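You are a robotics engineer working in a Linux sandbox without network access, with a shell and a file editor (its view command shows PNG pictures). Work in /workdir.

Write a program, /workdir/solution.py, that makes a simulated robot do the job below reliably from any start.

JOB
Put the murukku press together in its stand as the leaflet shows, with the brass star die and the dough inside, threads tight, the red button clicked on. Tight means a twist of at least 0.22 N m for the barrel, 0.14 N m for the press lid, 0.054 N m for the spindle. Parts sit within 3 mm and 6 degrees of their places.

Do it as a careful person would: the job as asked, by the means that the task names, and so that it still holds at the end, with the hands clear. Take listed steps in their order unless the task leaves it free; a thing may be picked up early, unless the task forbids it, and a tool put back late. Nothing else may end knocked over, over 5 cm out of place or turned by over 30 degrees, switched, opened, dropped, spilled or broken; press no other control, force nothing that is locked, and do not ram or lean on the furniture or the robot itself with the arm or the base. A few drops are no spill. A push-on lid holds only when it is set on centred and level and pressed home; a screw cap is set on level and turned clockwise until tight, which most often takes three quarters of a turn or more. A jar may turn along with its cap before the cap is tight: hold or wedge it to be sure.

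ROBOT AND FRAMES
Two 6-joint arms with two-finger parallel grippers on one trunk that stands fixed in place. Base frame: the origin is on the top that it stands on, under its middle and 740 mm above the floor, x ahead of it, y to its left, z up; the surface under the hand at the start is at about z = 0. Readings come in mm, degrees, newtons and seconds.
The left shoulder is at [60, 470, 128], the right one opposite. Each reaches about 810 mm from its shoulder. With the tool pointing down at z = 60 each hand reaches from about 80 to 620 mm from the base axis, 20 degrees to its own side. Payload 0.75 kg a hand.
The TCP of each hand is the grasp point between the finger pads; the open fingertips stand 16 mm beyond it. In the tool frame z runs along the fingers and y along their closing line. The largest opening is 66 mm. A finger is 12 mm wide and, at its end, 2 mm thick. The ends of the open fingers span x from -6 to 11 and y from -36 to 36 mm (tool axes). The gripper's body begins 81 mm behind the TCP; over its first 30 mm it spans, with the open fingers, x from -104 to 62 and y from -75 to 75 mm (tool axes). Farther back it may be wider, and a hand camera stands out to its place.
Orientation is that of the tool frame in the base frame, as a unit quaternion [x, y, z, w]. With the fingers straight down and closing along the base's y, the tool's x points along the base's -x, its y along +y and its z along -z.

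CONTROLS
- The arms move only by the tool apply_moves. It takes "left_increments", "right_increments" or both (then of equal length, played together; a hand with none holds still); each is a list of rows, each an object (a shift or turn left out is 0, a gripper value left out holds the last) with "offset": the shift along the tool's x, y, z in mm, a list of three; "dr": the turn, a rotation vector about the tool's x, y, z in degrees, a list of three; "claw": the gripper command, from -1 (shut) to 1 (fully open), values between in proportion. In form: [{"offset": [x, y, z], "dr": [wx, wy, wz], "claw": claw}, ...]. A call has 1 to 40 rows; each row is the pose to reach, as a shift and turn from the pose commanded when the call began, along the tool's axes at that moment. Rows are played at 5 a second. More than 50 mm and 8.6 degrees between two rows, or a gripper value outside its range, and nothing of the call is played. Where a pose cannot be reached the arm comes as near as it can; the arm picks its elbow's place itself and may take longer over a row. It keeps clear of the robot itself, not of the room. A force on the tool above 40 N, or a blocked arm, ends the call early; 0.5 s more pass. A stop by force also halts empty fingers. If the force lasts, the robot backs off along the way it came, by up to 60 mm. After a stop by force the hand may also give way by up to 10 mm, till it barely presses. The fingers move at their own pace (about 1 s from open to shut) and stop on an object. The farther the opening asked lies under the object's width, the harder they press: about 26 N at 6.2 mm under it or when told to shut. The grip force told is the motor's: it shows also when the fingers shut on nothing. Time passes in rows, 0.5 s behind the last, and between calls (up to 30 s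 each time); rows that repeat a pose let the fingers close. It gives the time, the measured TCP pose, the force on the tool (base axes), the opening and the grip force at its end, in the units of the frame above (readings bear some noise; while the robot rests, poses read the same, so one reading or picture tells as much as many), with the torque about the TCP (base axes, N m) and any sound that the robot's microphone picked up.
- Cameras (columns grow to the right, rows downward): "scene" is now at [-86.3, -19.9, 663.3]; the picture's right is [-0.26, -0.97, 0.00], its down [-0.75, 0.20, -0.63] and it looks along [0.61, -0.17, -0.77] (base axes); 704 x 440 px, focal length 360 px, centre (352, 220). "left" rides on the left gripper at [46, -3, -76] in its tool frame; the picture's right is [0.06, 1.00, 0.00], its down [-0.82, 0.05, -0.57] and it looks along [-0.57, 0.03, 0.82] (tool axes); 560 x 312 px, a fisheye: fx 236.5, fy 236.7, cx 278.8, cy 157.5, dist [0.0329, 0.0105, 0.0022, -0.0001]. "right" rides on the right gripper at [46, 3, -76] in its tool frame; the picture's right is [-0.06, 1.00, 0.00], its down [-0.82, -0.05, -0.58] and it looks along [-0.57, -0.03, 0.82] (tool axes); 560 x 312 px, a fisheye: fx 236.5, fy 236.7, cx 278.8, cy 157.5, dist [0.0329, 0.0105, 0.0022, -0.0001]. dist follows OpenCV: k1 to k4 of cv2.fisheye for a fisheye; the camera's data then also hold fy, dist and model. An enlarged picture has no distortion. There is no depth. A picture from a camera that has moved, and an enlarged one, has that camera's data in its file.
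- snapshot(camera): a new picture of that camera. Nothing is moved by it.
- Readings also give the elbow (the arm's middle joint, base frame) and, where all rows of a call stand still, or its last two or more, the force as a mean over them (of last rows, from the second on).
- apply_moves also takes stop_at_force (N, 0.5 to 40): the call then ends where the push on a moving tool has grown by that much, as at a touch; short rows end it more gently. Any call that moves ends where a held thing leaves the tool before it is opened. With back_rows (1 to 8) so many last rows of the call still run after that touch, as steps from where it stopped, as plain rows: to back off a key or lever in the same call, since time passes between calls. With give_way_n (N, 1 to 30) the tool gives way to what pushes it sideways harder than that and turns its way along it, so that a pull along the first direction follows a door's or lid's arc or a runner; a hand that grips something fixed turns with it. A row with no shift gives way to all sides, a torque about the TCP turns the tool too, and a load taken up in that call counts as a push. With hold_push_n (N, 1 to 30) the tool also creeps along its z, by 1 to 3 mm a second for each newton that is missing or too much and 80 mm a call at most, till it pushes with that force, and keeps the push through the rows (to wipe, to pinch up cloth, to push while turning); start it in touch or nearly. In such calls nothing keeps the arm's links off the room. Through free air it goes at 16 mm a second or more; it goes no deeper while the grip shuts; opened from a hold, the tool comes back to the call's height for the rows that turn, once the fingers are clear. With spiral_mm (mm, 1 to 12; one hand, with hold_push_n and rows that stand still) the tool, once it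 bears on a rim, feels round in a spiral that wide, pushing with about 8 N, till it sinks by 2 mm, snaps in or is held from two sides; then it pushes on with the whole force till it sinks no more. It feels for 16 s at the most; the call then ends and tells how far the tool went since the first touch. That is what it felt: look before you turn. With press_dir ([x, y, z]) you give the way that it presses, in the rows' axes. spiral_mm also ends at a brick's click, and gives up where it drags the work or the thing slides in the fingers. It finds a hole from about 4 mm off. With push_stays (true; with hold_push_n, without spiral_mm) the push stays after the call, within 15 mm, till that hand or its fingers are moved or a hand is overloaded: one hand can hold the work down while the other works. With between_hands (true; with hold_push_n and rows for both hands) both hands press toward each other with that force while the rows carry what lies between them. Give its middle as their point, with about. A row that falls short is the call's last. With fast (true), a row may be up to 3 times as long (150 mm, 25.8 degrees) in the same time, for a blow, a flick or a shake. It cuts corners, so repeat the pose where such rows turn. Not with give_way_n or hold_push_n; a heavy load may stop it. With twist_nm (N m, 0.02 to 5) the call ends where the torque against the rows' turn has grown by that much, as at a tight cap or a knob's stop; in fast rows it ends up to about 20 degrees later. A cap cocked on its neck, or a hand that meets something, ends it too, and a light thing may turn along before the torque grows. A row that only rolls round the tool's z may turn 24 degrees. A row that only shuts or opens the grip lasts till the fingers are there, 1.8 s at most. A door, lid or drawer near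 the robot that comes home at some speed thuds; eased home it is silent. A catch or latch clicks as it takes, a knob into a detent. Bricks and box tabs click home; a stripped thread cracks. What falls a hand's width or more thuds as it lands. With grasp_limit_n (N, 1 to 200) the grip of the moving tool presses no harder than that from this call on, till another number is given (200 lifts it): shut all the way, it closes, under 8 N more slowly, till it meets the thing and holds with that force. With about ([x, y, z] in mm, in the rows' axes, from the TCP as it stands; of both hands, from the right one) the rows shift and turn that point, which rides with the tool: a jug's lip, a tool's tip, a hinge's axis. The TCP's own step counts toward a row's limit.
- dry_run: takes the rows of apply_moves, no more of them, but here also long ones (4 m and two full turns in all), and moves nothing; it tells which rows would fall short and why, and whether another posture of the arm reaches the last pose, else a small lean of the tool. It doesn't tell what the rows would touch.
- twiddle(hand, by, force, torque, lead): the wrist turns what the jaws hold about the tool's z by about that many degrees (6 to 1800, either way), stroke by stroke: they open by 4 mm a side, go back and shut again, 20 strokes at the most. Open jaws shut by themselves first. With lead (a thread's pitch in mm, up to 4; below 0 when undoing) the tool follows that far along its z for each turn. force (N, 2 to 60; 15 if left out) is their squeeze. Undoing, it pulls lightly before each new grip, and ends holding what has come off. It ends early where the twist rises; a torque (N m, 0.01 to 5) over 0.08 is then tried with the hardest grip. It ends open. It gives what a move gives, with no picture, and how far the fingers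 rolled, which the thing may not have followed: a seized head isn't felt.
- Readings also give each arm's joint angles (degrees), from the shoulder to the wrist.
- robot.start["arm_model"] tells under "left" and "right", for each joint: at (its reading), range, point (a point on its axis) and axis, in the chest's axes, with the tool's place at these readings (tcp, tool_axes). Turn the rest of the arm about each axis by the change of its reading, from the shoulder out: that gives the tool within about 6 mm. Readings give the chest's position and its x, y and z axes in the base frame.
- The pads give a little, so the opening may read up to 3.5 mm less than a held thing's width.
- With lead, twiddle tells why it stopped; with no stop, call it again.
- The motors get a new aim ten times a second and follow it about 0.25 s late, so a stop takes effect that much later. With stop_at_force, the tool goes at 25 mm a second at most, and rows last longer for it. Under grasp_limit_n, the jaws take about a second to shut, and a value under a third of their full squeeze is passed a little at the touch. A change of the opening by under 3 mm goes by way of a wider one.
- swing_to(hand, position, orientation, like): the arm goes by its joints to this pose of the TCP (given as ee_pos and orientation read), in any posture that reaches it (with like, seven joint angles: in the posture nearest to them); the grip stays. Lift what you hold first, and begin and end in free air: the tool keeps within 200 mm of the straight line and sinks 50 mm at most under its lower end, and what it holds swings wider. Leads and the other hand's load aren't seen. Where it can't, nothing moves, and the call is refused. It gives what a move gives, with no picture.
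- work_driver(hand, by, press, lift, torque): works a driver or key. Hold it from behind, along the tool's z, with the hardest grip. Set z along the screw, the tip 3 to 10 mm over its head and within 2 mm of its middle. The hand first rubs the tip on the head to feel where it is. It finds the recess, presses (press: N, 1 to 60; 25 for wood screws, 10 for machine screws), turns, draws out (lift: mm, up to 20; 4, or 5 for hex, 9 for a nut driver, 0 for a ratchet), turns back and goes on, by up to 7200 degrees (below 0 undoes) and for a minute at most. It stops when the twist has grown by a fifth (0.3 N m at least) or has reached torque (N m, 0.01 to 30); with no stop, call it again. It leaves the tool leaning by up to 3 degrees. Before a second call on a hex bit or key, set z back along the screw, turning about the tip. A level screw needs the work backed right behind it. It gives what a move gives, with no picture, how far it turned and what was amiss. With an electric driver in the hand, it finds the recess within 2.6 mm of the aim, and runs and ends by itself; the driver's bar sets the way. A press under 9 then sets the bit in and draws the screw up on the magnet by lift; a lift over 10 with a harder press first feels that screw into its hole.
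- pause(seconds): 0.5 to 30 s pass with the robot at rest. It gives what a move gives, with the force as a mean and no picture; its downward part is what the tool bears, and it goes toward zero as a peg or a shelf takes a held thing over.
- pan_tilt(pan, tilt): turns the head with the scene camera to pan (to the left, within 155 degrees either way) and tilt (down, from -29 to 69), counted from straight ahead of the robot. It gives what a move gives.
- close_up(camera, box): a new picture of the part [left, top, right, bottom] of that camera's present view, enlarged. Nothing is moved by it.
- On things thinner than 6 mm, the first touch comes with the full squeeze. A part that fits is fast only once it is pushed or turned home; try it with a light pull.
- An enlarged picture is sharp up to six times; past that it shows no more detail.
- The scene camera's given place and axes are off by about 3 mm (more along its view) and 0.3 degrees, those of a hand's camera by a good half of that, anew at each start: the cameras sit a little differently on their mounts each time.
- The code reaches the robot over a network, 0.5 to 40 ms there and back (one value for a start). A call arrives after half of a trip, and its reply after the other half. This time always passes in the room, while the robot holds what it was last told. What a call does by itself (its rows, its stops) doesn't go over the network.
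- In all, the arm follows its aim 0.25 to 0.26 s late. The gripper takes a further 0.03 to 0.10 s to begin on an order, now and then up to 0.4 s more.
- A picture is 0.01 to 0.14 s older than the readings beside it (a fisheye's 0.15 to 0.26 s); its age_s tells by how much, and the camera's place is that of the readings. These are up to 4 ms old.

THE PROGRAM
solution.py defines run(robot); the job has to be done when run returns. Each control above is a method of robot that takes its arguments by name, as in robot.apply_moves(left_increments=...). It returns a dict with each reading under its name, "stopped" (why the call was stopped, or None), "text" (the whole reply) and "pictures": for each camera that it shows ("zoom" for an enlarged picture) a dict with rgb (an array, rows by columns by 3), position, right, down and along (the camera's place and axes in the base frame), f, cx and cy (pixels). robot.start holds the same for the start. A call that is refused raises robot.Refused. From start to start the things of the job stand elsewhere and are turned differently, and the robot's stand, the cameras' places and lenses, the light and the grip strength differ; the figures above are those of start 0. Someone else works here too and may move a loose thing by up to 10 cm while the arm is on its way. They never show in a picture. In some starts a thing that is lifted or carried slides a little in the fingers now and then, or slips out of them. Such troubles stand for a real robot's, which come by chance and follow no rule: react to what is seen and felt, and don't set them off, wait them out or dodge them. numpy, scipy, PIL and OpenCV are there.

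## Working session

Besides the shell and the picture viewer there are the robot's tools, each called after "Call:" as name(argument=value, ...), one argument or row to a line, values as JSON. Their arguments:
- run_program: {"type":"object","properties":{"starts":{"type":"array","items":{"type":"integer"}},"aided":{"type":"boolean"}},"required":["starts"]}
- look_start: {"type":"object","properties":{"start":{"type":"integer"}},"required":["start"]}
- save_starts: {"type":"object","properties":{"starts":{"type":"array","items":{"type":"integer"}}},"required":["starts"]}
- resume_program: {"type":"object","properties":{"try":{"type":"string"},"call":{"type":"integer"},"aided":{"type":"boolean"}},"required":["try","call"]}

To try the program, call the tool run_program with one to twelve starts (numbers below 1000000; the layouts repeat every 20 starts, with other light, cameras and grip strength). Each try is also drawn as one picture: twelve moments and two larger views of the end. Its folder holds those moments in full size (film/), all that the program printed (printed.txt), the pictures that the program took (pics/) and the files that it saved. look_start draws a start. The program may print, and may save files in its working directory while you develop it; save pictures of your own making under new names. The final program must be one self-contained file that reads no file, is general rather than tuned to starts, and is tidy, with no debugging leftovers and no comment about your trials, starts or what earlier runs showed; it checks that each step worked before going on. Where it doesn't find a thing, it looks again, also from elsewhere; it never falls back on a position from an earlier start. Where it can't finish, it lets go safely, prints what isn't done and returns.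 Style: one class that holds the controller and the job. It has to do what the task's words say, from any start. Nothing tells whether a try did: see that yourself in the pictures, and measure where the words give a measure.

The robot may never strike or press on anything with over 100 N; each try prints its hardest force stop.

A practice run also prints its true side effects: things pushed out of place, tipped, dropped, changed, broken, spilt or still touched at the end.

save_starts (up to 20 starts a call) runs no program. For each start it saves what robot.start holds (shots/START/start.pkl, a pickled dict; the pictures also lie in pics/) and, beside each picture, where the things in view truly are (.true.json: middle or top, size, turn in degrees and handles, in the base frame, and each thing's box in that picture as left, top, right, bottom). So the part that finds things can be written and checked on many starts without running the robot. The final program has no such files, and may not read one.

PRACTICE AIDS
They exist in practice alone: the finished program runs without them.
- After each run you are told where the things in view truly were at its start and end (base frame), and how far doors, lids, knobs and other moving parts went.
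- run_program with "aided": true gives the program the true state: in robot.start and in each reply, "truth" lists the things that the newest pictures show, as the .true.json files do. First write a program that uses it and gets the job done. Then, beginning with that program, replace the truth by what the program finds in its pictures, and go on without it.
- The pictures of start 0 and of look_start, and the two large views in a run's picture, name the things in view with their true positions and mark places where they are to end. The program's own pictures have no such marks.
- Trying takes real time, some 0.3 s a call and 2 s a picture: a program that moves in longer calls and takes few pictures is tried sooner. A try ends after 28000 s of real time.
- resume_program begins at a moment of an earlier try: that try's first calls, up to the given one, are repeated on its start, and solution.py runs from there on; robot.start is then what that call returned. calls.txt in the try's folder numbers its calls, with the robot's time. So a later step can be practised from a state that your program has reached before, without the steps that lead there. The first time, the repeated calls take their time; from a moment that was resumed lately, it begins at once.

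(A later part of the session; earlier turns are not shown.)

```bash
cd /workdir && sed -n 1,520p press.py
```

```text
"""Assemble the murukku press: model-based vision, closed-loop placing, checked steps.

Lengths are in mm, poses are 4 x 4 matrices in the base frame. A part's own frame has its
origin in the middle of its foot and z along its axis.
"""
import itertools
from functools import lru_cache
from types import SimpleNamespace

import cv2
import numpy as np
from scipy.linalg import block_diag
from scipy.spatial import ConvexHull
from scipy.spatial.transform import Rotation

# ---------------------------------------------------------------- poses

UP = np.array([0.0, 0.0, 1.0])


def shift(x=0.0, y=0.0, z=0.0):
    pose = np.eye(4)
    pose[:3, 3] = x, y, z
    return pose


def turn(axis, degrees):
    c, s = np.cos(np.radians(degrees)), np.sin(np.radians(degrees))
    i, j = (axis + 1) % 3, (axis + 2) % 3
    pose = np.eye(4)
    pose[i, i], pose[i, j], pose[j, i], pose[j, j] = c, -s, s, c
    return pose


def inv(pose):
    out = np.eye(4)
    out[:3, :3] = pose[:3, :3].T
    out[:3, 3] = -pose[:3, :3].T @ pose[:3, 3]
    return out


def carry(pose, points):
    return points @ pose[:3, :3].T + pose[:3, 3]


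def to_vector(pose):
    return np.r_[pose[:3, 3], cv2.Rodrigues(np.ascontiguousarray(pose[:3, :3]))[0].ravel()]


def from_vector(vector):
    pose = shift(*vector[:3])
    pose[:3, :3] = cv2.Rodrigues(np.array(vector[3:], float))[0]
    return pose


def between(a, b, share):
    return a @ from_vector(to_vector(inv(a) @ b) * share)


def apart(a, b):
    """Distance (mm) and angle (degrees) between two poses."""
    step = to_vector(inv(a) @ b)
    return np.linalg.norm(step[:3]), np.degrees(np.linalg.norm(step[3:]))


def yaw_of(pose):
    return np.degrees(np.arctan2(pose[1, 0] - pose[0, 1], pose[0, 0] + pose[1, 1]))


def tilt_of(pose):
    return np.degrees(np.arccos(np.clip(pose[2, 2], -1, 1)))


def pointing(heading, pitch):
    """Fingers down, leaning forward by pitch along heading, with the camera trailing."""
    return turn(2, heading) @ turn(1, 180 - pitch)


# ---------------------------------------------------------------- the arms

SIDE = {"left": -1, "right": 1}
JOINT_LOW = np.array([-170, -100, 24, -150, 14, -168.0])
JOINT_HIGH = np.array([170, 66, 172, 150, 122, 168.0])
STICTION = np.array([0.26, 0.7, 0.4, 0.13, 0.12, 0.25])    # degrees of aim that friction swallows
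MOST_SLACK = STICTION + 0.25
LASTING = np.array([0.9, 0.9, 1.0, 2.5, 2.5, 3.0, 6, 6, 6])          # how far the joints (degrees) and the
PASSING = np.array([0.15, 0.15, 0.2, 0.4, 0.4, 0.4, 0.8, 0.8, 0.8])  # shoulder (mm) lie off their readings
GIVE = np.array([0.6, 0.4, 0.3, 0.5, 0.5, 3.0])            # degrees that a joint yields to 1 N m
LEVER = np.array([9.0, 9.0, 7.0, 3.0, 3.5, 0.6])           # mm at the fingers for a degree
HELD_UP = 13.0                                             # N of upward force that friction alone does not read


def shoulder(hand):
    return np.array([60.0, -470.0 * SIDE[hand], 128.0])


def link_frames(hand, joints):
    """The frames of the six joints and, last, of the tool."""
    side, frames = SIDE[hand], [shift(*shoulder(hand))]
    links = (((0, 0, 0), 2, side), ((0, 0, 0), 1, 1), ((59.55, 0, 300), 1, 1),
             ((0, 0, 200), 2, side), ((0, 0, 100), 1, 1), ((0, 0, 199.75), 2, side))
    for (offset, axis, sense), angle in zip(links, joints):
        frames.append(frames[-1] @ shift(*offset) @ turn(axis, sense * angle))
    return frames[1:]


def tool_pose(hand, joints):
    return link_frames(hand, joints)[-1]


def joints_for(hand, pose):
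    """Elbow-up joint angles for a tool pose; beyond reach the elbow comes out straight."""
    side, upper, fore = SIDE[hand], np.hypot(59.55, 300), 300.0
    crook = np.arctan2(59.55, 300)
    x, y, z = pose[:3, 3] - 199.75 * pose[:3, 2] - shoulder(hand)
    bend = np.arccos(np.clip((x * x + y * y + z * z - upper ** 2 - fore ** 2) / (2 * upper * fore), -1, 1))
    lift = np.arctan2(np.hypot(x, y), z) - np.arctan2(fore * np.sin(bend), upper + fore * np.cos(bend)) - crook
    waist = np.arctan2(y, x)
    wrist = (turn(2, np.degrees(waist)) @ turn(1, np.degrees(lift + bend + crook)))[:3, :3].T @ pose[:3, :3]
    return np.degrees([side * waist, lift, bend + crook, side * np.arctan2(wrist[1, 2], wrist[0, 2]),
                       np.arccos(np.clip(wrist[2, 2], -1, 1)), side * np.arctan2(wrist[2, 1], -wrist[2, 0])])


# ---------------------------------------------------------------- shapes

def cone(radius, z0, z1, top=None, x=0.0, hole=False):
    top = radius if top is None else top
    rim = np.exp(2j * np.pi * np.arange(20) / 20)
    corners = [(x + r * c.real, r * c.imag, z) for r, z in ((radius, z0), (top, z1)) for c in rim]
    return SimpleNamespace(planes=None, rims=((radius, z0), (top, z1)), x=x, hole=hole, corners=np.array(corners))


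def hull(corners, hole=False):
    corners = np.array(corners, float)
    solid = ConvexHull(corners)
    creases = [corners[np.delete(face, k)] for i, face in enumerate(solid.simplices)
               for k, j in enumerate(solid.neighbors[i])
               if j > i and solid.equations[i, :3] @ solid.equations[j, :3] < 0.97]
    return SimpleNamespace(planes=np.unique(solid.equations.round(4), axis=0), creases=creases,
                           hole=hole, corners=corners)


def hexagon(flats, z0, z1, top=None, hole=False):
    rim = np.exp(1j * np.radians(30 + 60 * np.arange(6))) / np.sqrt(3)
    return hull([(c.real, c.imag, z) for width, z in ((flats, z0), (top or flats, z1)) for c in width * rim], hole)


def box(xs, ys, zs):
    return hull([(x, y, z) for x in xs for y in ys for z in zs])


@lru_cache(maxsize=128)
def fingers(opening):
    corners = ((-1.5, 0, 16.7), (8.4, 0, 16.7), (-1.5, 1.7, 16.7), (8.4, 1.7, 16.7), (-24, 6.3, -45), (21, 6.3, -45),
               (-18, 30, -45), (22, 32, -42), (26, 6, -62), (26, 34, -62), (-24, 6, -81), (-24, 34, -81),
               (20, 6, -81), (20, 34, -81))
    return [hull([(x, side * (y + opening / 2), z) for x, y, z in corners]) for side in (1, -1)]


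def finger_outline(opening):
    """The straight edges of the fingers that their own camera sees against the background."""
    lines = (((8.0, 0, 16.85), (-1.0, 0, 16.85)), ((-2.5, 0.24, 14.4), (-24.04, 6.28, -45)),
             ((8.8, 2.45, 15.0), (14.9, 16.8, -16.3)))
    creases = [(np.array(line) + [0, opening / 2, 0]) * [1, side, 1] for line in lines for side in (1, -1)]
    return [SimpleNamespace(planes=np.array([[0, 0, 0, 1e3]]), creases=creases, hole=False,
                            corners=np.vstack(creases))]


PALM = [box((-22, 20), (-75, 75), (-115, -81)), box((36, 62), (-12, 12), (-96, -72)),
        box((-106, -20), (-25, 25), (-145, -83)), box((-28, 28), (-30, 30), (-225, -111))]
FOREARM = box((-32, 32), (-36, 36), (-200, 125))
DIE = [cone(23.5, 0, 3)]
SHAPES = {
    "board": [box((-200, 330), (-440, 440), (-12, 0))],
    "leaflet": [hull([(x, y, z) for y in (-210, 210) for x, z in ((-96, 0), (96, 0), (96, 265), (85, 265))])],
    "mat": [cone(40, 0, 2)],
    "pedestal": [cone(12, 0, 12)],
    "holder": [cone(12.5, 0, 25), cone(6.5, 0, 25, hole=True)],
    "stand": [cone(70, 0, 15), cone(70, 15, 18, 67), cone(39, 18, 26), cone(39, 26, 28, 37),
              hexagon(55, 18, 28, hole=True)],
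    "sev die": DIE,
    "ribbon die": DIE,
    "cup": [hexagon(54, 0, 22.8), hexagon(54, 22.8, 24, 51.6), cone(24.4, 22.8, 24, 25.6, hole=True),
            cone(24.4, 13, 22.8, hole=True), cone(18.4, 0, 13, hole=True)],
    "star die": DIE,
    "barrel": [cone(24, 0.5, 94.3), cone(24, 94.3, 95, 23.3), cone(22, 0, 95, hole=True)],
    "dough": [cone(19, 2.5, 57.5)],
    "piston": [cone(20.5, 0.5, 10), cone(20.5, 10, 11, 19.5), cone(8, 11, 30.7), cone(8, 30.7, 32, 6.7)],
    "lid": [cone(28.4, 0.5, 14, 28.1), cone(11, 14, 28), cone(5.5, 26.3, 28, 7, hole=True),
            cone(5.5, 10, 26.3, hole=True), cone(24.5, 0.5, 10, hole=True)],
    "spindle": [cone(5, 0, 60.5), cone(11.1, 60.5, 71), cone(11.1, 71, 72, 10), hexagon(9, 72, 82.4),
                hexagon(9, 82.4, 84, 7), cone(3, 84, 93), cone(3, 93, 94, 2)],
    "crank": [cone(11, 0.1, 11.9), box((10, 70), (-6, 6), (4, 8)), cone(5, 9, 19.5, 9.9, x=64),
              cone(9.9, 19.5, 32, 11.5, x=64), cone(11.5, 32, 40.5, 10.6, x=64), cone(10.6, 40.5, 47, 7, x=64),
              hexagon(9.9, 0, 11.9, hole=True)],
    "button": [cone(9, 0, 12.8), cone(9, 12.8, 16, 6), cone(4.5, 0, 1.1, 3.3, hole=True),
               cone(3.3, 1.1, 10, hole=True)],
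}


def inside(shape, points, grow=0.0):
    filled = np.zeros(points.shape[:-1], bool)
    for solid in shape:
        margin = -grow if solid.hole else grow
        if solid.planes is not None:
            hit = (points @ solid.planes[:, :3].T + solid.planes[:, 3]).max(-1) < margin
        else:
            (r0, z0), (r1, z1) = solid.rims
            z = points[..., 2]
            radius = r0 + (r1 - r0) * np.clip((z - z0) / (z1 - z0), 0, 1)
            ends = abs(margin) if solid.hole else max(margin, 0.0)
            off_axis = np.hypot(points[..., 0] - solid.x, points[..., 1])
            hit = (z > z0 - ends) & (z < z1 + ends) & (off_axis < radius + margin)
        filled = filled & ~hit if solid.hole else filled | hit
    return filled


def corners_of(shape):
    return np.vstack([solid.corners for solid in shape if not solid.hole])


def edge_points(shape, eye, step):
    """Points, with their directions, on the creases of a shape and on its limbs as seen from eye."""
    points, directions, done = [np.zeros((0, 3))], [np.zeros((0, 3))], set()

    def add_line(a, b):
        length = np.linalg.norm(b - a)
        count = int(length / step)
        points.append(a + np.outer((np.arange(count) + 0.5) / max(count, 1), b - a))
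        directions.append(np.tile((b - a) / length, (count, 1)))

    for solid in shape:
        if solid.planes is not None:
            for a, b in solid.creases:
                add_line(a, b)
            continue
        for radius, z in solid.rims:
            if (radius, z, solid.x) not in done:
                done.add((radius, z, solid.x))
                count = max(12, int(2 * np.pi * radius / step))
                rim = np.exp(2j * np.pi * np.arange(count) / count)
                points.append(np.c_[solid.x + radius * rim.real, radius * rim.imag, np.full(count, z)])
                directions.append(np.c_[-rim.imag, rim.real, np.zeros(count)])
        (r0, z0), (r1, z1) = solid.rims
        toward = complex(eye[0] - solid.x, eye[1])
        cosine = (r0 + (r1 - r0) * (eye[2] - z0) / (z1 - z0)) / (abs(toward) + 1e-9)
        if not solid.hole and abs(cosine) < 1:
            for c in np.exp(1j * (np.angle(toward) + np.array([1, -1]) * np.arccos(cosine))):
                add_line(*[np.array([solid.x + r * c.real, r * c.imag, z]) for r, z in solid.rims])
    return np.vstack(points), np.vstack(directions)


def hidden(points, eye, shape, pose, grow):
    """Which points a shape hides from the eye."""
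    local = carry(inv(pose), points)
    sight = carry(inv(pose), eye) - local
    length = np.linalg.norm(sight, axis=1)
    sight = sight / length[:, None] + 1e-12
    corners, pad = corners_of(shape), max(grow, 0.0)
    a, b = (corners.min(0) - pad - local) / sight, (corners.max(0) + pad - local) / sight
    enter, leave = np.maximum(np.minimum(a, b).max(1), 0.5), np.minimum(np.maximum(a, b).min(1), length)
    crossing = np.flatnonzero(leave > enter)
    out = np.zeros(len(points), bool)
    if len(crossing):
        along = enter[crossing, None] + np.outer((leave - enter)[crossing], np.linspace(0, 1, 32) ** 1.4)
        out[crossing] = inside(shape, local[crossing, None] + along[..., None] * sight[crossing, None], grow).any(1)
    return out


def skin(shape, step):
    """Points all over the outside of a shape, for clearance checks."""
    solids = [solid for solid in shape if not solid.hole]
    return np.vstack([edge_points(solids, np.array(eye), step)[0] for eye in ((1e4, 0, 0), (0, 1e4, 0))])


WRAPS = {name: hull(corners_of(shape)) for name, shape in SHAPES.items()}
SKINS = {name: skin(shape, 30.0 if name in ("board", "leaflet") else 7.0) for name, shape in SHAPES.items()}
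SKINS["leaflet"] = np.array([(x, y, 265 * (x + 96) / 181) for x in range(-96, 90, 15) for y in range(-210, 211, 21)])
TRUNK = skin([cone(45, z, z + 20) for z in range(0, 260, 40)], 12.0)
COLOURS = {"stand": "black", "barrel": "brass", "lid": "brass", "cup": "brass", "piston": "brass", "star die": "brass",
           "dough": "pale", "spindle": "steel", "crank": "wood", "button": "red"}


def painted(name):
    """The solids of a part that bear its colour."""
    return SHAPES[name][2:6] if name == "crank" else SHAPES[name]


def core(shape):
    """Points scattered through the inside of a shape."""
    corners = corners_of(shape)
    points = np.random.default_rng(0).uniform(corners.min(0), corners.max(0), (2000, 3))
    return points[inside(shape, points)][:80]


CORES = {name: core(painted(name)) for name in COLOURS}


# ---------------------------------------------------------------- pictures

def camera_pose(picture):
    u, _, v = np.linalg.svd(np.c_[picture["right"], picture["down"], picture["along"]])
    pose = shift(*picture["position"])
    pose[:3, :3] = u @ v
    return pose


def project(picture, camera, points):
    camera = camera.astype(points.dtype)
    local = (points - camera[:3, 3]) @ camera[:3, :3]
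    if picture.get("dist") is None:
        plane = local[..., :2] / np.maximum(local[..., 2:], 1e-3)
    else:
        off_axis = np.maximum(np.hypot(local[..., 0], local[..., 1]), 1e-9)
        angle = np.arctan2(off_axis, local[..., 2])
        bent = angle * np.polyval(np.array([*picture["dist"][::-1], 1], points.dtype), angle ** 2)
        plane = local[..., :2] * (bent / off_axis)[..., None]
    return plane * [picture["f"], picture.get("fy") or picture["f"]] + [picture["cx"] - 0.5, picture["cy"] - 0.5]


def sight_lines(picture, camera, pixels):
    plane = (np.asarray(pixels, float) - [picture["cx"] - 0.5, picture["cy"] - 0.5]) / picture["f"]
    bent = np.maximum(np.linalg.norm(plane, axis=-1, keepdims=True), 1e-9)
    if picture.get("dist") is None:
        angle = np.arctan(bent)
    else:
        angle = bent
        for _ in range(8):
            angle = bent / np.polyval([*picture["dist"][::-1], 1.0], angle ** 2)
    return np.concatenate([plane * np.sin(angle) / bent, np.cos(angle)], -1) @ camera[:3, :3].T


def at_height(picture, camera, pixels, z):
    lines = sight_lines(picture, camera, pixels)
    return camera[:3, 3] + lines * (z - camera[2, 3]) / np.minimum(lines[..., 2:], -1e-3)


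def in_view(picture, pixels):
    height, width = picture["rgb"].shape[:2]
    seen = (pixels > 3).all(-1) & (pixels[..., 0] < width - 4) & (pixels[..., 1] < height - 4)
    if picture.get("dist") is not None:
        seen &= np.linalg.norm(pixels - [picture["cx"], picture["cy"]], axis=-1) < 1.12 * picture["f"]
    return seen


def visible_edges(picture, camera, shape, pose, screens=(), spacing=4.0):
    """The edge points of a shape that a picture should show; screens are (shape, pose, margin)."""
    eye = camera[:3, 3]
    step = np.clip(spacing * np.linalg.norm(eye - pose[:3, 3]) / picture["f"], 0.6, 10.0)
    points, directions = edge_points(shape, carry(inv(pose), eye), step)
    points, directions = carry(pose, points), directions @ pose[:3, :3].T
    keep = in_view(picture, project(picture, camera, points))
    for screen in [(shape, pose, -0.15), *screens]:
        points, directions = points[keep], directions[keep]
        keep = ~hidden(points, eye, *screen) if len(points) else np.zeros(0, bool)
    return points[keep], directions[keep]


def smooth(picture):
    if "smooth" not in picture:
        picture["smooth"] = cv2.GaussianBlur(16 * np.sqrt(picture["rgb"].astype(np.float32) + 8), (0, 0), 0.7)
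    return picture["smooth"]


def edge_normals(picture, camera, points, directions):
    pixels = project(picture, camera, points)
    along = project(picture, camera, points + 0.1 * directions) - pixels
    along /= np.linalg.norm(along, axis=1, keepdims=True) + 1e-12
    return pixels, np.c_[-along[:, 1], along[:, 0]]


def nearest_edges(picture, pixels, normals, reach):
    """Offset along each normal to the likeliest edge within reach pixels, and that edge's strength."""
    steps = np.arange(-np.ceil(reach) - 2, np.ceil(reach) + 3)
    profile = 0
    for side in (-1.5, 0.0, 1.5):
        grid = (pixels + side * normals[:, ::-1] * [1, -1])[:, None] + steps[:, None] * normals[:, None]
        profile = profile + cv2.remap(smooth(picture), grid.astype(np.float32), None, cv2.INTER_LINEAR,
                                      borderMode=cv2.BORDER_REPLICATE) / 3
    slope = np.linalg.norm(profile[:, 2:] - profile[:, :-2], axis=2) / 2
    before, here, after, steps = slope[:, :-2], slope[:, 1:-1], slope[:, 2:], steps[2:-2]
    merit = np.sqrt(np.minimum(here, 40)) * np.exp(-0.5 * (steps / (0.7 * reach)) ** 2)
    merit *= (here > before) & (here >= after) & (here > 2.0)
    best = np.arange(len(pixels)), merit.argmax(1)
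    offset = steps[best[1]] + 0.5 * (before - after)[best] / np.minimum((before - 2 * here + after)[best], -1e-6)
    found = merit[best] > 0
    return offset * found, here[best] * found


def edge_support(picture, pixels, normals, spread):
    """How well the picture bears out edges of these normals, give or take spread pixels (0 to 1 each)."""
    shrink = max(1.0, spread / 3)
    key = "support", round(spread)
    if key not in picture:
        small = cv2.resize(smooth(picture), None, fx=1 / shrink, fy=1 / shrink, interpolation=cv2.INTER_AREA)
        dx, dy = cv2.Sobel(small, -1, 1, 0, scale=1 / 8), cv2.Sobel(small, -1, 0, 1, scale=1 / 8)
        xx, xy, yy = (dx * dx).sum(2), (dx * dy).sum(2), (dy * dy).sum(2)
        power = [np.sqrt(np.abs(xx * c.real ** 2 + 2 * xy * c.real * c.imag + yy * c.imag ** 2))
                 for c in np.exp(1j * np.pi * np.arange(8) / 8).tolist()]
        maps = []
        for k in range(8):
            clear = np.maximum(power[k] - 1.2 * power[k - 4], 0)
            clear = clear / (clear + 5)
            if spread > 2:
                clear = cv2.dilate(clear, np.ones((3, 3), np.uint8))
            maps.append(cv2.GaussianBlur(clear, (0, 0), 0.8))
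        picture[key] = np.array(maps), shrink
    maps, shrink = picture[key]
    sector = np.round(np.arctan2(normals[..., 1], normals[..., 0]) * 8 / np.pi).astype(int) % 8
    at = ((pixels + 0.5) / shrink).astype(int)
    return maps[sector, np.clip(at[..., 1], 0, maps.shape[1] - 1), np.clip(at[..., 0], 0, maps.shape[2] - 1)]


def leeway(mm, degrees):
    """Root of a pose's covariance, from standard deviations along and about its axes."""
    return np.diag(np.r_[np.broadcast_to(mm, 3), np.radians(np.broadcast_to(degrees, 3))] + 1e-6)


def unknown(pose, mm=0.0, degrees=0.0):
    """A pose to be fitted, with how far it may be off along and about its own axes."""
    return SimpleNamespace(pose=pose.copy(), prior=pose.copy(), spread=leeway(mm, degrees), doubt=None)


def surprise(link):
    """How far a fitted pose lies from its prior, in standard deviations."""
    return np.linalg.solve(link.spread, to_vector(inv(link.prior) @ link.pose))


def product(chain):
    pose = np.eye(4)
    for link in chain:
        pose = pose @ getattr(link, "pose", link)
    return pose


def fit_edges(pictures, eye, bodies, screens, reaches):
    """Fit the unknown links in the chains of the eye and the bodies to the edges in the pictures.

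    bodies maps names to (shape, chain), screens lists (shape, chain, margin) that only hide things,
    reaches gives the search width in mm for each round. Returns for each body the share of its
    edge points that were met and their number.
    """
    chains = [eye] + [chain for _, chain in bodies.values()]
    links = list({id(link): link for chain in chains for link in chain if hasattr(link, "pose")}.values())
    column = {id(link): 6 * k for k, link in enumerate(links)}
    spread = block_diag(*[link.spread for link in links])
    samples, tally = {}, {}
    for round_, reach in enumerate(reaches):
        normal_matrix = np.eye(len(spread))
        pull = -np.concatenate([surprise(link) for link in links])
        camera = product(eye)
        poses = {name: product(chain) for name, (_, chain) in bodies.items()}
        tally = {name: np.zeros(2) for name in bodies}
        for k, picture in enumerate(pictures):
            for name, (shape, chain) in bodies.items():
                pose = poses[name]
                if round_ % 4 == 0:
                    others = [(bodies[other][0], poses[other], -0.15) for other in bodies if other != name]
                    others += [(solid, product(place), margin) for solid, place, margin in screens]
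                    points, directions = visible_edges(picture, camera, shape, pose, others)
                    samples[k, name] = carry(inv(pose), points), directions @ pose[:3, :3]
                if len(samples[k, name][0]) < 5:
                    continue
                points, directions = carry(pose, samples[k, name][0]), samples[k, name][1] @ pose[:3, :3].T
                scale = picture["f"] / np.linalg.norm(points - camera[:3, 3], axis=1).mean()
                width = np.clip(reach * scale, 2.0, 30.0)
                pixels, normals = edge_normals(picture, camera, points, directions)
                offset, strength = nearest_edges(picture, pixels, normals, width)
                moved = project(picture, camera, points[:, None] + 0.01 * np.eye(3)) - pixels[:, None]
                gain = (moved * normals[:, None]).sum(2) / 0.01
                jacobian = np.zeros((len(points), len(spread)))
                for links_here, sense in ((chain, 1), (eye, -1)):
                    for depth, link in enumerate(links_here):
                        if id(link) in column:
                            frame = product(links_here[:depth + 1])
                            twist = np.c_[gain @ frame[:3, :3], np.cross(points - frame[:3, 3], gain) @ frame[:3, :3]]
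                            jacobian[:, column[id(link)]:column[id(link)] + 6] += sense * twist
                jacobian = jacobian @ spread
                weight = strength / (strength + 6) / (1 + (offset / (0.4 * width)) ** 2)
                weight /= (0.3 ** 2 + (0.1 * scale) ** 2) * (1 + len(points) / 40)
                normal_matrix += (jacobian.T * weight) @ jacobian
                pull += (jacobian.T * weight) @ offset
                tally[name] += ((strength > 0) & (np.abs(offset) < max(1.2, 0.6 * scale))).sum(), len(points)
        doubt = np.linalg.inv(normal_matrix)
        step = spread @ doubt @ pull
        for link in links:
            own = slice(column[id(link)], column[id(link)] + 6)
            link.pose, link.doubt = link.pose @ from_vector(step[own]), doubt[own, own]
    return {name: (met / max(count, 1), int(count)) for name, (met, count) in tally.items()}


def best_move(views, camera, frame, spread, tries=1500):
    """The rigid move of some edges that fits the pictures best.

    views lists each picture with the (points, directions) of each thing in it. The move is drawn in
    the given frame, with the given leeway, and narrowed down round the best draws.
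    """
    eye, random = inv(frame) @ camera, np.random.default_rng(0)
    free = np.diag(spread) > 1e-5
    draws, marks = random.normal(size=(tries, 6)) * free, []

    def seen(picture, local, draws):
        moves = draws @ spread.T
        turned = local @ Rotation.from_rotvec(moves[:, 3:]).as_matrix().transpose(0, 2, 1)
        return project(picture, eye, (turned + moves[:, None, :3]).astype(np.float32))

    for picture, edges in views:
        weight = np.concatenate([np.full(len(points), 1 / (len(points) + 30)) for points, _ in edges])
        if len(weight) >= 8:
            some = np.linspace(0, len(weight) - 1, min(len(weight), 260)).astype(int)
            points, directions = (np.vstack(column)[some] for column in zip(*edges))
            pixels, normals = edge_normals(picture, camera, points, directions)
            local = carry(inv(frame), points)
            scatter = np.median(np.linalg.norm(seen(picture, local, draws[:40]) - pixels, axis=2))
            marks.append((picture, local, normals, scatter, weight[some] / weight[some].sum()))
    if not marks:
        return np.eye(4)
    for width in (0.4, 0.2, 0.1, 0.05):
        merit = np.mean([edge_support(picture, seen(picture, local, draws), normals, max(2.0, 0.9 * width * scatter))
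                         @ weight for picture, local, normals, scatter, weight in marks], axis=0)
```

```bash
cd /workdir && sed -n 520,980p press.py
```

```text
                         @ weight for picture, local, normals, scatter, weight in marks], axis=0)
        order = np.argsort(0.003 * (draws ** 2).sum(1) - merit)
        best = draws[order[0]]
        draws = np.repeat(draws[order[:int(width * 100)]], int(tries / width / 170), axis=0)
        draws += 0.8 * width * random.normal(size=draws.shape) * free * random.random((len(draws), 1))
    return frame @ from_vector(spread @ best) @ inv(frame)


def ramp(values, low, high):
    return np.clip((values - low) / (high - low), 0, 1)


def tint(picture, colour):
    """How much each pixel has that colour (0 to 1), judged against the pale ground."""
    if "tints" not in picture:
        logs = np.log(cv2.GaussianBlur(picture["rgb"], (0, 0), 1).astype(np.float32) + 6)
        some = logs[::6, ::6].reshape(-1, 3)
        red, green, blue = (logs - np.median(some[some[:, 1] > np.median(some[:, 1])], axis=0)).transpose(2, 0, 1)
        warm, rich = red - green, green - blue
        yellow = ramp(rich - warm, 0.08, 0.2) * ramp(warm, -0.2, -0.12)
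        glare = ramp(picture["rgb"][..., 0].astype(np.float32), 235, 250)
        grey = ramp(np.abs(warm) + np.abs(rich), 0.3, 0.2)
        contrast = ramp(cv2.morphologyEx(green, cv2.MORPH_GRADIENT, np.ones((9, 9))), 0.1, 0.25)
        picture["tints"] = {
            "brass": yellow * np.maximum(0.3 + 0.7 * ramp(rich, 0.4, 0.6), glare),
            "pale": yellow * ramp(rich, 0.65, 0.45),
            "wood": ramp(warm, 0.15, 0.24) * ramp(rich, 0.08, 0.16) * ramp(rich - warm, 0.3, 0.15),
            "red": ramp(warm - rich, 0.25, 0.45),
            "glare": glare,
            "black": grey * ramp(green, -0.55, -0.75),
            "steel": cv2.dilate(ramp(blue - red, 0.03, 0.08) * ramp(green, -0.7, -0.45), np.ones((5, 5))) * contrast}
    return picture["tints"][colour]


def resampled(picture, lens, size):
    """A pinhole picture as another lens at the same place would give it."""
    scale = lens["f"] / picture["f"]
    offset = [lens[key] - 0.5 - scale * (picture[key] - 0.5) for key in ("cx", "cy")]
    return cv2.warpAffine(picture["rgb"], np.c_[scale * np.eye(2), offset], size, borderMode=cv2.BORDER_REPLICATE)


def attitudes(name, tilt):
    """The ways in which a part may be turned when it is tipped by that tilt."""
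    yaws = range(0, 360, 10 if name in ("crank", "spindle") else 20) if tilt % 180 or name == "crank" else [0]
    spins = range(0, 60, 20 if tilt % 180 else 10) if name in ("cup", "stand") else [0]
    return [turn(2, yaw) @ turn(0, tilt) @ turn(2, spin) for yaw, spin in itertools.product(yaws, spins)]


def end_over_end(name, pose):
    return pose @ shift(0, 0, SKINS[name][:, 2].max()) @ turn(0, 180)


def tipped(name, axis, degrees):
    """How a part lies over a place when it is tipped about a level axis and rests on its lowest point."""
    lean = from_vector(np.r_[0, 0, 0, np.radians(degrees) * axis])
    body = carry(lean, SKINS[name])
    return shift(*-body[:, :2].mean(0), -body[:, 2].min()) @ lean if degrees else lean


def outline_of(picture, camera, corners):
    return cv2.convexHull(project(picture, camera, corners).astype(np.float32))[:, 0]


def sample(image, pixels):
    at = np.round(pixels).astype(int)
    return image[np.clip(at[..., 1], 0, image.shape[0] - 1), np.clip(at[..., 0], 0, image.shape[1] - 1)]


def slide_over(picture, camera, name, pose, moves, free):
    """How well a part's edges and colour are met (about 0 to 1) when its image is moved by each of the moves.

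    Only the free pixels count, and for the colour only those without glare.
    """
    points, directions = visible_edges(picture, camera, SHAPES[name], pose, spacing=7.0)
    if len(points) < 8:
        return np.zeros(len(moves))
    pixels, normals = edge_normals(picture, camera, points, directions)
    core = carry(pose, CORES[name])
    inner = project(picture, camera, core)
    rim = outline_of(picture, camera, carry(pose, corners_of(painted(name))))
    rim = np.vstack([rim, (rim + np.roll(rim, 1, 0)) / 2]) - inner.mean(0)
    margin = 3 * picture["f"] / np.linalg.norm(core[0] - camera[:3, 3])
    halo = inner.mean(0) + rim * (1 + margin / np.linalg.norm(rim, axis=1, keepdims=True))

    pixels, inner, halo = (places + moves[:, None] for places in (pixels, inner, halo))

    def mean(values, counted):
        return (values * counted).sum(1) / (0.8 * counted + 0.2).sum(1)

    colour = tint(picture, COLOURS[name])
    telling = np.maximum(sample(colour, inner), 1 - sample(tint(picture, "glare"), inner))
    edges = mean(edge_support(picture, pixels, normals, 3), sample(free, pixels))
    fill = mean(sample(colour, inner), sample(free, inner) * telling)
    spill = mean(sample(colour, halo), sample(free, halo))
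    return edges * fill * (1 - 0.7 * spill) / 0.6


# ---------------------------------------------------------------- the job

BOARD_TOP = 12.0
PINCH = np.array([3.0, 0.0, 12.0])      # where the finger ends hold a thing, in the tool frame
ANY, SIXTHS, FLATS = range(0, 360, 10), range(0, 360, 60), range(30, 360, 60)
FITTINGS = {"leaflet": (233, 200, 0), "mat": (-100, -150, 0), "holder": (20, -250, 0), "pedestal": (30, 250, 0),
            "ribbon die": (30, 170, 12), "sev die": (30, 330, 12)}      # on the board, from the stand


def hold(height, width, sides=ANY, x=0.0):
    """Where a part is pinched, how wide it is there and from which headings."""
    return SimpleNamespace(site=shift(x, 0, height), width=width, sides=sides)


def step(onto, rest, hover, down, sunk, grasp, toppled, turns=ANY, steepest=50, righting=None, squeeze=200, lean=5,
         match=0.72):
    """How a part goes in. rest is where its foot comes to lie over the stand's foot; from there it is aimed at the
    height hover, lowered toward down and taken as entered below sunk. toppled lists the tilts it may be found at;
    lean is the tilt in degrees that it may seem to have in its place, match the share of its edges that a close
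    look has to bear out.
    """
    return SimpleNamespace(**locals())


def thread(height, depth, opening, pitch, travel, stop, tight):
    """Where the fingers turn a part, the rise in twist that ends a stroke, and the twist that is read, with the
    wrist's friction of about 0.11 N m in it, when the part is surely tight.
    """
    return SimpleNamespace(**locals())


STEPS = {
    "cup": step("stand", 18, 14, 4, 7, hold(18, 54, FLATS), (18, 90, 180), SIXTHS, 40, hold(10, 54, FLATS)),
    "star die": step("cup", 31, 17, None, None, hold(1, 47), (20,), steepest=30, lean=10),
    "barrel": step("cup", 40, 6, -1, 2.5, hold(80, 48), (90,), righting=hold(62, 48)),
    "dough": step("barrel", 34, 100, 55, 70, hold(52, 38), (90,), righting=hold(38, 38), squeeze=12, lean=15),
    "piston": step("barrel", 94, 39, 15, 25, hold(24, 16), (20, 40, 120), ANY, 40, hold(5, 41), lean=10),
    "lid": step("barrel", 125, 7, -1, 2.5, hold(22.5, 22), (22, 141, 180), righting=hold(7, 57)),
    "spindle": step("lid", 147, 3, -2, 2.5, hold(65, 22), (84,), steepest=60),
    "crank": step("spindle", 203, 26, 16, 19.5, hold(7, 22, [0]), (88, -88), SIXTHS, 30, hold(29, 23, x=64),
                  lean=12, match=0.6),
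    "button": step("spindle", 215, 14, 4, 7.5, hold(10, 18), (90, 180), righting=hold(6, 18), lean=12),
}
THREADS = {"barrel": thread(75, 5, 64, 2.0, 6, 0.12, 0.41), "lid": thread(4, 8, 66, 2.0, 6, 0.10, 0.34),
           "spindle": thread(61, -8, 36, 4.0, 16, 0.05, 0.24)}
RUN_HOME = 0.26         # N m of twist that the wrist's friction alone never reads
FIRST_TURN = 44.0       # degrees by which the hand that brings the spindle starts its thread


class PressAssembler:
    """Drives the robot and does the job. A step that does not go as planned raises a RuntimeError."""

    def __init__(self, robot):
        self.robot = robot
        self.things = {}
        self.built = ["stand"]
        self.turned = dict.fromkeys(STEPS, 0.0)
        self.fast = set()           # parts that may be joined to the press, and must not be pulled
        self.guessed = False        # whether the barrel has lain on its side, so that its foot is a guess
        self.dead_ends = []         # poses of parts that a close look has refuted, or that allow no grip
        self.taken_from = {}
        self.arms = {hand: SimpleNamespace(error=np.zeros(18), doubt=np.diag(np.r_[LASTING, PASSING] ** 2), joints=None,
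                                           slack=np.zeros(6), mount=None, held=None, grip=None, width=0.0, parked=False)
                     for hand in SIDE}
        self.lenses = robot.start["pictures"]
        self.note(robot.start)
        for hand, arm in self.arms.items():
            arm.mount = inv(self.pose(hand)) @ camera_pose(self.lenses[hand])

    # ------------------------------------------------------------ moving

    def note(self, reply):
        """Take in the readings of a reply."""
        self.reply = reply
        for hand, arm in self.arms.items():
            read = shift(*reply[hand + "_ee_pos"])
            read[:3, :3] = Rotation.from_quat(reply[hand + "_orientation"]).as_matrix()
            joints = joints_for(hand, read)
            if arm.joints is not None:
                way = np.abs(joints - arm.joints) @ LEVER
                self.forget(hand, np.exp(-way / 200), min(way / 8, 0.4))
            arm.joints, arm.opening = joints, reply[hand + "_gripper_width"]
            if arm.held == "button" and any(sound in reply["text"] for sound in ("snap", "click")):
                self.fast.add("button")
            if arm.held == "button" and "heard: pop" in reply["text"]:
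                self.fast.discard("button")
        return reply

    def forget(self, hand, kept, fresh):
        """Let the passing part of the arm's error, the play in its gears, fade and take on new doubt."""
        arm, fade = self.arms[hand], np.repeat([1.0, kept], 9)
        arm.error = arm.error * fade
        arm.doubt = arm.doubt * np.outer(fade, fade)
        arm.doubt[9:, 9:] += np.diag(PASSING ** 2) * max(1 - kept ** 2, fresh ** 2)

    def pose(self, hand, more=0.0):
        """Where the tool truly is, as well as that is known."""
        arm = self.arms[hand]
        error = arm.error[:9] + arm.error[9:] + more
        return shift(*error[6:]) @ tool_pose(hand, arm.joints + error[:6])

    def reading(self, hand, pose):
        """What the joints read when the tool is truly at pose."""
        error = self.arms[hand].error[:9] + self.arms[hand].error[9:]
        return joints_for(hand, shift(*-error[6:]) @ pose) - error[:6]

    def belief(self, hand):
        """The tool's pose as an unknown to be fitted; its gain leads from the fit back to the arm's error."""
        arm, link = self.arms[hand], unknown(self.pose(hand))
        effect = np.array([to_vector(inv(link.pose) @ self.pose(hand, 0.01 * step)) / 0.01 for step in np.eye(9)]).T
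        effect = np.c_[effect, effect]
        link.spread = np.linalg.cholesky(effect @ arm.doubt @ effect.T + leeway(0.1, 0.02) ** 2)
        link.gain = np.linalg.solve(link.spread, effect @ arm.doubt).T
        return link

    def learn(self, hand, link):
        arm = self.arms[hand]
        arm.error = arm.error + link.gain @ surprise(link)
        arm.doubt = arm.doubt - link.gain @ (np.eye(6) - link.doubt) @ link.gain.T

    def move(self, hand, *goals, speed=40.0, opening=None, touch=False):
        """Go through the goals on straight lines, at speed mm a row; touch tells that the hand may be held up."""
        path = [self.pose(hand)]
        for goal in goals:
            mm, degrees = apart(path[-1], goal)
            count = int(np.ceil(max(mm / speed, degrees / min(7.0, max(2.0, speed / 4)), 1)))
            path += [between(path[-1], goal, k / count) for k in range(1, count + 1)]
        if apart(path[-2], path[-1])[0] > 12:
            path.insert(-1, between(path[-2], path[-1], 0.75))
        self.play(hand, [self.reading(hand, pose) for pose in path[1:]], opening, touch)

    def play(self, hand, steps, opening=None, touch=False):
        """Go through joint readings, aiming past the joints' friction. The arm's slack is how far its aim leads."""
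        arm = self.arms[hand]
        before, last, slack = arm.joints, arm.joints, np.clip(arm.slack, -MOST_SLACK, MOST_SLACK)
        aim = last_aim = tool_pose(hand, before + arm.slack)
        rows = []
        for joints in steps:
            moving = np.abs(joints - last) * LEVER > 0.2
            slack = np.where(moving, np.sign(joints - last) * STICTION, slack)
            last = np.where(moving, joints, last)
            goal = tool_pose(hand, joints + slack)
            mm, degrees = apart(last_aim, goal)
            count = int(np.ceil(max(mm / 49, degrees / 8.4, 1)))
            for k in range(1, count + 1):
                change = to_vector(inv(aim) @ between(last_aim, goal, k / count))
                rows.append({"offset": change[:3].tolist(), "dr": np.degrees(change[3:]).tolist()})
            last_aim = goal
        if len(rows) > 40:
            self.play(hand, steps[:len(steps) // 2], opening, True)
            return self.play(hand, steps[len(steps) // 2:], opening, touch)
        if opening is not None:
            rows[0]["claw"] = float(np.clip(opening / 33 - 1, -1, 1))
        stopped = self.send(hand, rows)
        if arm.held and arm.opening < arm.width - 4:
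            raise RuntimeError(f"the {self.slipped(hand)} has slipped")
        if stopped:
            raise RuntimeError(f"the {hand} arm was {stopped}")
        cut_short = "out of reach" in self.reply["text"]
        touch = touch or self.reply[hand + "_wrist_force"][2] > HELD_UP
        arm.slack = np.zeros(6) if cut_short else steps[-1] + slack - arm.joints
        if cut_short or not touch:
            if apart(tool_pose(hand, steps[-1]), tool_pose(hand, arm.joints))[0] > 35:
                raise RuntimeError(f"the {hand} arm does not get where it should")
            unsure = 0.9 if np.abs(steps[-1] - before).max() > 8 else 0.5
            arm.slack = np.clip(arm.slack + unsure * (slack - arm.slack), -MOST_SLACK, MOST_SLACK)

    def slipped(self, hand):
        """Note that the held part has left the fingers, or hangs in them by its thin end; returns its name."""
        arm = self.arms[hand]
        name, arm.held = arm.held, None
        if name == "spindle" and arm.opening > 3:
            drop = (89 if arm.opening < 7 else 78) - carry(inv(arm.grip), PINCH)[2]
            arm.grip, arm.width = arm.grip @ shift(0, 0, -drop), arm.opening
            if (self.pose(hand) @ arm.grip)[2, 3] > BOARD_TOP + 22:
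                arm.held = name
        return name

    def send(self, hand, rows, **options):
        """Play rows as they are; returns why they were stopped, if they were."""
        arm = self.arms[hand]
        stopped = self.note(self.robot.apply_moves(**{hand + "_increments": rows}, **options))["stopped"]
        arm.parked = False
        if stopped:
            arm.slack = np.zeros(6)
        return stopped

    def calm(self, hand):
        """Wait till the arm is at rest, since a picture is older than the readings beside it."""
        arm = self.arms[hand]
        for _ in range(6):
            before, aim = self.pose(hand), arm.joints + arm.slack
            self.note(self.robot.pause(seconds=0.5))
            arm.slack = aim - arm.joints
            if apart(before, self.pose(hand))[0] < 0.5:
                break

    def settle(self, hand, goal, point=PINCH, within=0.6, height=2.0, tries=6):
        """Aim at the goal over again till the readings put a point of the hand there; tells whether they do."""
        for k in range(tries + 1):
            miss = carry(self.pose(hand), point) - carry(goal, point)
            if np.hypot(*miss[:2]) < within and abs(miss[2]) < height:
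                return True
            if k < tries:
                self.move(hand, goal, speed=8)
        return False

    @staticmethod
    def leaning(hand, joints, force):
        """The aim that makes an arm at these joint readings lean straight down with that force."""
        frames = link_frames(hand, joints)
        pinch = carry(frames[-1], PINCH)
        axes = [SIDE[hand] * frame[:3, 2] if k in (0, 3, 5) else frame[:3, 1] for k, frame in enumerate(frames)]
        torques = np.array([axis @ np.cross(pinch - frame[:3, 3], -UP) for axis, frame in zip(axes, frames)]) / 1000
        return joints + force * torques * GIVE

    def bear(self, hand, force):
        """Lean straight down with that force; 0 eases off."""
        self.play(hand, [self.leaning(hand, self.arms[hand].joints, force)] * 3, touch=True)

    def roll(self, hand, degrees, stride=24.0, **options):
        """Turn the last joint alone, clockwise; returns why it was stopped, if it was."""
        count = max(int(np.ceil(abs(degrees) / stride)), 1)
        return self.send(hand, [{"dr": [0, 0, degrees * k / count]} for k in range(1, count + 1)], **options)

    def rolled(self, hand):
        return SIDE[hand] * self.arms[hand].joints[5]

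    def jaws(self, hand, opening, **options):
        slack = self.arms[hand].slack
        self.send(hand, [{"claw": float(np.clip(opening / 33 - 1, -1, 1))}], **options)
        self.arms[hand].slack = slack

    # ------------------------------------------------------------ finding the parts

    def overview(self):
        """One sharp picture of the whole work place, pieced together from enlarged ones."""
        self.note(self.robot.pan_tilt(pan=0, tilt=57))
        wide = self.wide_picture("scene")
        height, width = wide["rgb"].shape[:2]
        whole = dict(wide, rgb=np.zeros((2 * height, 3 * width, 3), np.uint8), f=1150.0, cx=1.5 * width, cy=height)
        for row, column in np.ndindex(2, 3):
            tile = dict(f=whole["f"], cx=whole["cx"] - column * width, cy=whole["cy"] - row * height)
            corners = np.array([[0, 0], [width, height]]) - [tile["cx"], tile["cy"]]
            frame = corners * wide["f"] / tile["f"] + [wide["cx"], wide["cy"]] + [[-1], [2]]
            zoom = self.robot.close_up(camera="scene", box=[int(v) for v in frame.ravel()])["pictures"]["zoom"]
            sharp, blurred = (resampled(picture, tile, (width, height)) for picture in (zoom, wide))
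            gain = np.median((blurred[::8, ::8] + 1.0) / (sharp[::8, ::8] + 1.0), axis=(0, 1))
            top, left = row * height, column * width
            whole["rgb"][top:top + height, left:left + width] = np.minimum(sharp * gain, 255)
        return whole

    def survey(self):
        """Find the board, with all that is fixed on it, and the loose parts from the head's camera."""
        for hand in SIDE:
            self.park(hand)
        picture = self.overview()
        self.find_parts(picture, self.find_board(picture))

    def find_board(self, picture):
        """Fit the board and the stand, when they are not yet known, and the camera's true pose, which is returned."""
        camera, known = unknown(camera_pose(picture), (3, 3, 5), 0.3), "board" in self.things
        if known:
            board, stand = (unknown(self.things[name]) for name in ("board", "stand"))
        else:
            merit, pose = self.spot(picture, camera.pose, "stand", [0])
            if merit < 0.25:
                raise RuntimeError("the stand is not in sight")
            board = unknown(shift(*pose[:3, 3]), (8, 8, 0), (0, 0, 8))
            self.shake_down([picture], [camera], board, {"board": (SHAPES["board"], [board])}, [])
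            stand = unknown(board.prior @ turn(2, yaw_of(board.pose) + 30), (6, 6, 0), (0, 0, 1.5))
        bodies = {name: (SHAPES[name], [board, shift(*offset)]) for name, offset in FITTINGS.items()}
        bodies.update(board=(SHAPES["board"], [board]), stand=(SHAPES["stand"], [stand]))
        screens = [(*bodies["leaflet"], 8.0)]
        marks = {name: body for name, body in bodies.items() if name != "leaflet"}
        if fit_edges([picture], [camera], marks, screens, (10, 8, 6, 4, 3, 2, 1.5, 1.5))["board"][0] < 0.5:
            raise RuntimeError("the board is not in sight")
        if not known:
            self.things = {name: product(chain) for name, (_, chain) in bodies.items()}
            self.things["spindle"] = self.things["holder"]
            self.things["star die"] = self.things["pedestal"] @ shift(0, 0, 12)
        return camera.pose

    def find_parts(self, picture, camera, names=None):
        """Look for loose parts: where they were last seen, then all over, the plainest first.

        One that is out of sight keeps its last known pose.
        """
        missing = list(names or (name for name in STEPS if name not in self.built))
        before = {name: self.things.pop(name) for name in missing if name in self.things}
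        for name, pose in before.items():
            merit, pose = self.refined(picture, camera, name, pose, self.free_pixels(picture, camera))
            if merit > 0.4:
                self.things[name] = pose
                missing.remove(name)
        for toppled, least in ((False, 0.7), (True, 0.3)):
            found = {}
            while missing:
                for name in missing:
                    if name not in found:
                        found[name] = self.spot(picture, camera, name, (0, *STEPS[name].toppled) if toppled else (0,))
                best = max(missing, key=lambda name: found[name][0])
                if found[best][0] < least:
                    break
                self.things[best] = found[best][1]
                missing.remove(best)
                found = {name: (merit, pose) for name, (merit, pose) in found.items()
                         if pose is None or apart(pose, self.things[best])[0] > 150}
        self.things.update({name: before[name] for name in missing if name in before})

    def search(self, name):
        """Look for a part from the head, then in its place in the press, then from each hand."""
        if name in self.taken_from:
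            self.things[name] = self.taken_from.pop(name)
        self.survey()
        if name not in self.things:
            self.things[name] = self.rest(name)
            self.view(self.nearer_hand(), self.things[name], STEPS[name].hover)
            self.sighted(self.nearer_hand(), name, 3)
        for hand, (y, heading) in itertools.product(SIDE, ((250, 45), (400, 0), (120, 90))):
            if name not in self.things:
                self.clear_for(hand)
                self.travel(hand, shift(300, -y * SIDE[hand], 200) @ pointing(heading * SIDE[hand], 0))
                self.look(hand)
                self.find_parts(self.seen, self.pose(hand) @ self.arms[hand].mount, [name])
        if name not in self.things:
            raise RuntimeError(f"the {name} is not in sight")

    def view(self, hand, pose, height):
        """Take a hand to where its camera looks steeply down on a place from well over that height."""
        outward = np.degrees(np.arctan2(*(pose[:3, 3] - shoulder(hand))[1::-1]))
        self.clear_for(hand)
        self.travel(hand, self.leaned(hand, shift(*pose[:3, 3] + (height + 55) * UP) @ pointing(outward, -10), PINCH))

    def sighted(self, hand, name, loose):
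        """Whether a look shows the part about where it is thought to be; if not, that thought is given up."""
        try:
            self.look(hand, name, loose)
        except RuntimeError:
            return False
        return True

    def look_round(self, hand, name, pose):
        """Look for a part near a pose at which the hand's camera has just missed it."""
        camera = self.pose(hand) @ self.arms[hand].mount
        around = pose[:3, 3] + list(itertools.product((-70, 70), (-70, 70), (0, 30)))
        self.find_parts(self.close_picture(hand, camera, around), camera, [name])
        self.dead_ends.append((name, pose))

    def ground(self, points):
        """The height of what lies fixed under each point."""
        heights = np.zeros(len(points))
        for name in ("board", "mat", "pedestal", "stand"):
            if name in self.things:
                local = carry(inv(self.things[name]), points) * [1, 1, 0]
                for solid in SHAPES[name]:
                    low, high = solid.corners[:, 2].min(), solid.corners[:, 2].max()
                    over = inside([SimpleNamespace(**{**vars(solid), "hole": False})], local + (low + high) / 2 * UP)
                    heights[over] = self.things[name][2, 3] + (low if solid.hole else high)
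        return heights if "board" in self.things else heights + BOARD_TOP

    def resting(self, picture, camera, name, attitude, pixel):
        """The pose of a part that rests in that attitude with the middle of its colour seen at the pixel."""
        middle, body = carry(attitude, CORES[name].mean(0)), carry(attitude, np.vstack([SKINS[name], CORES[name]]))
```

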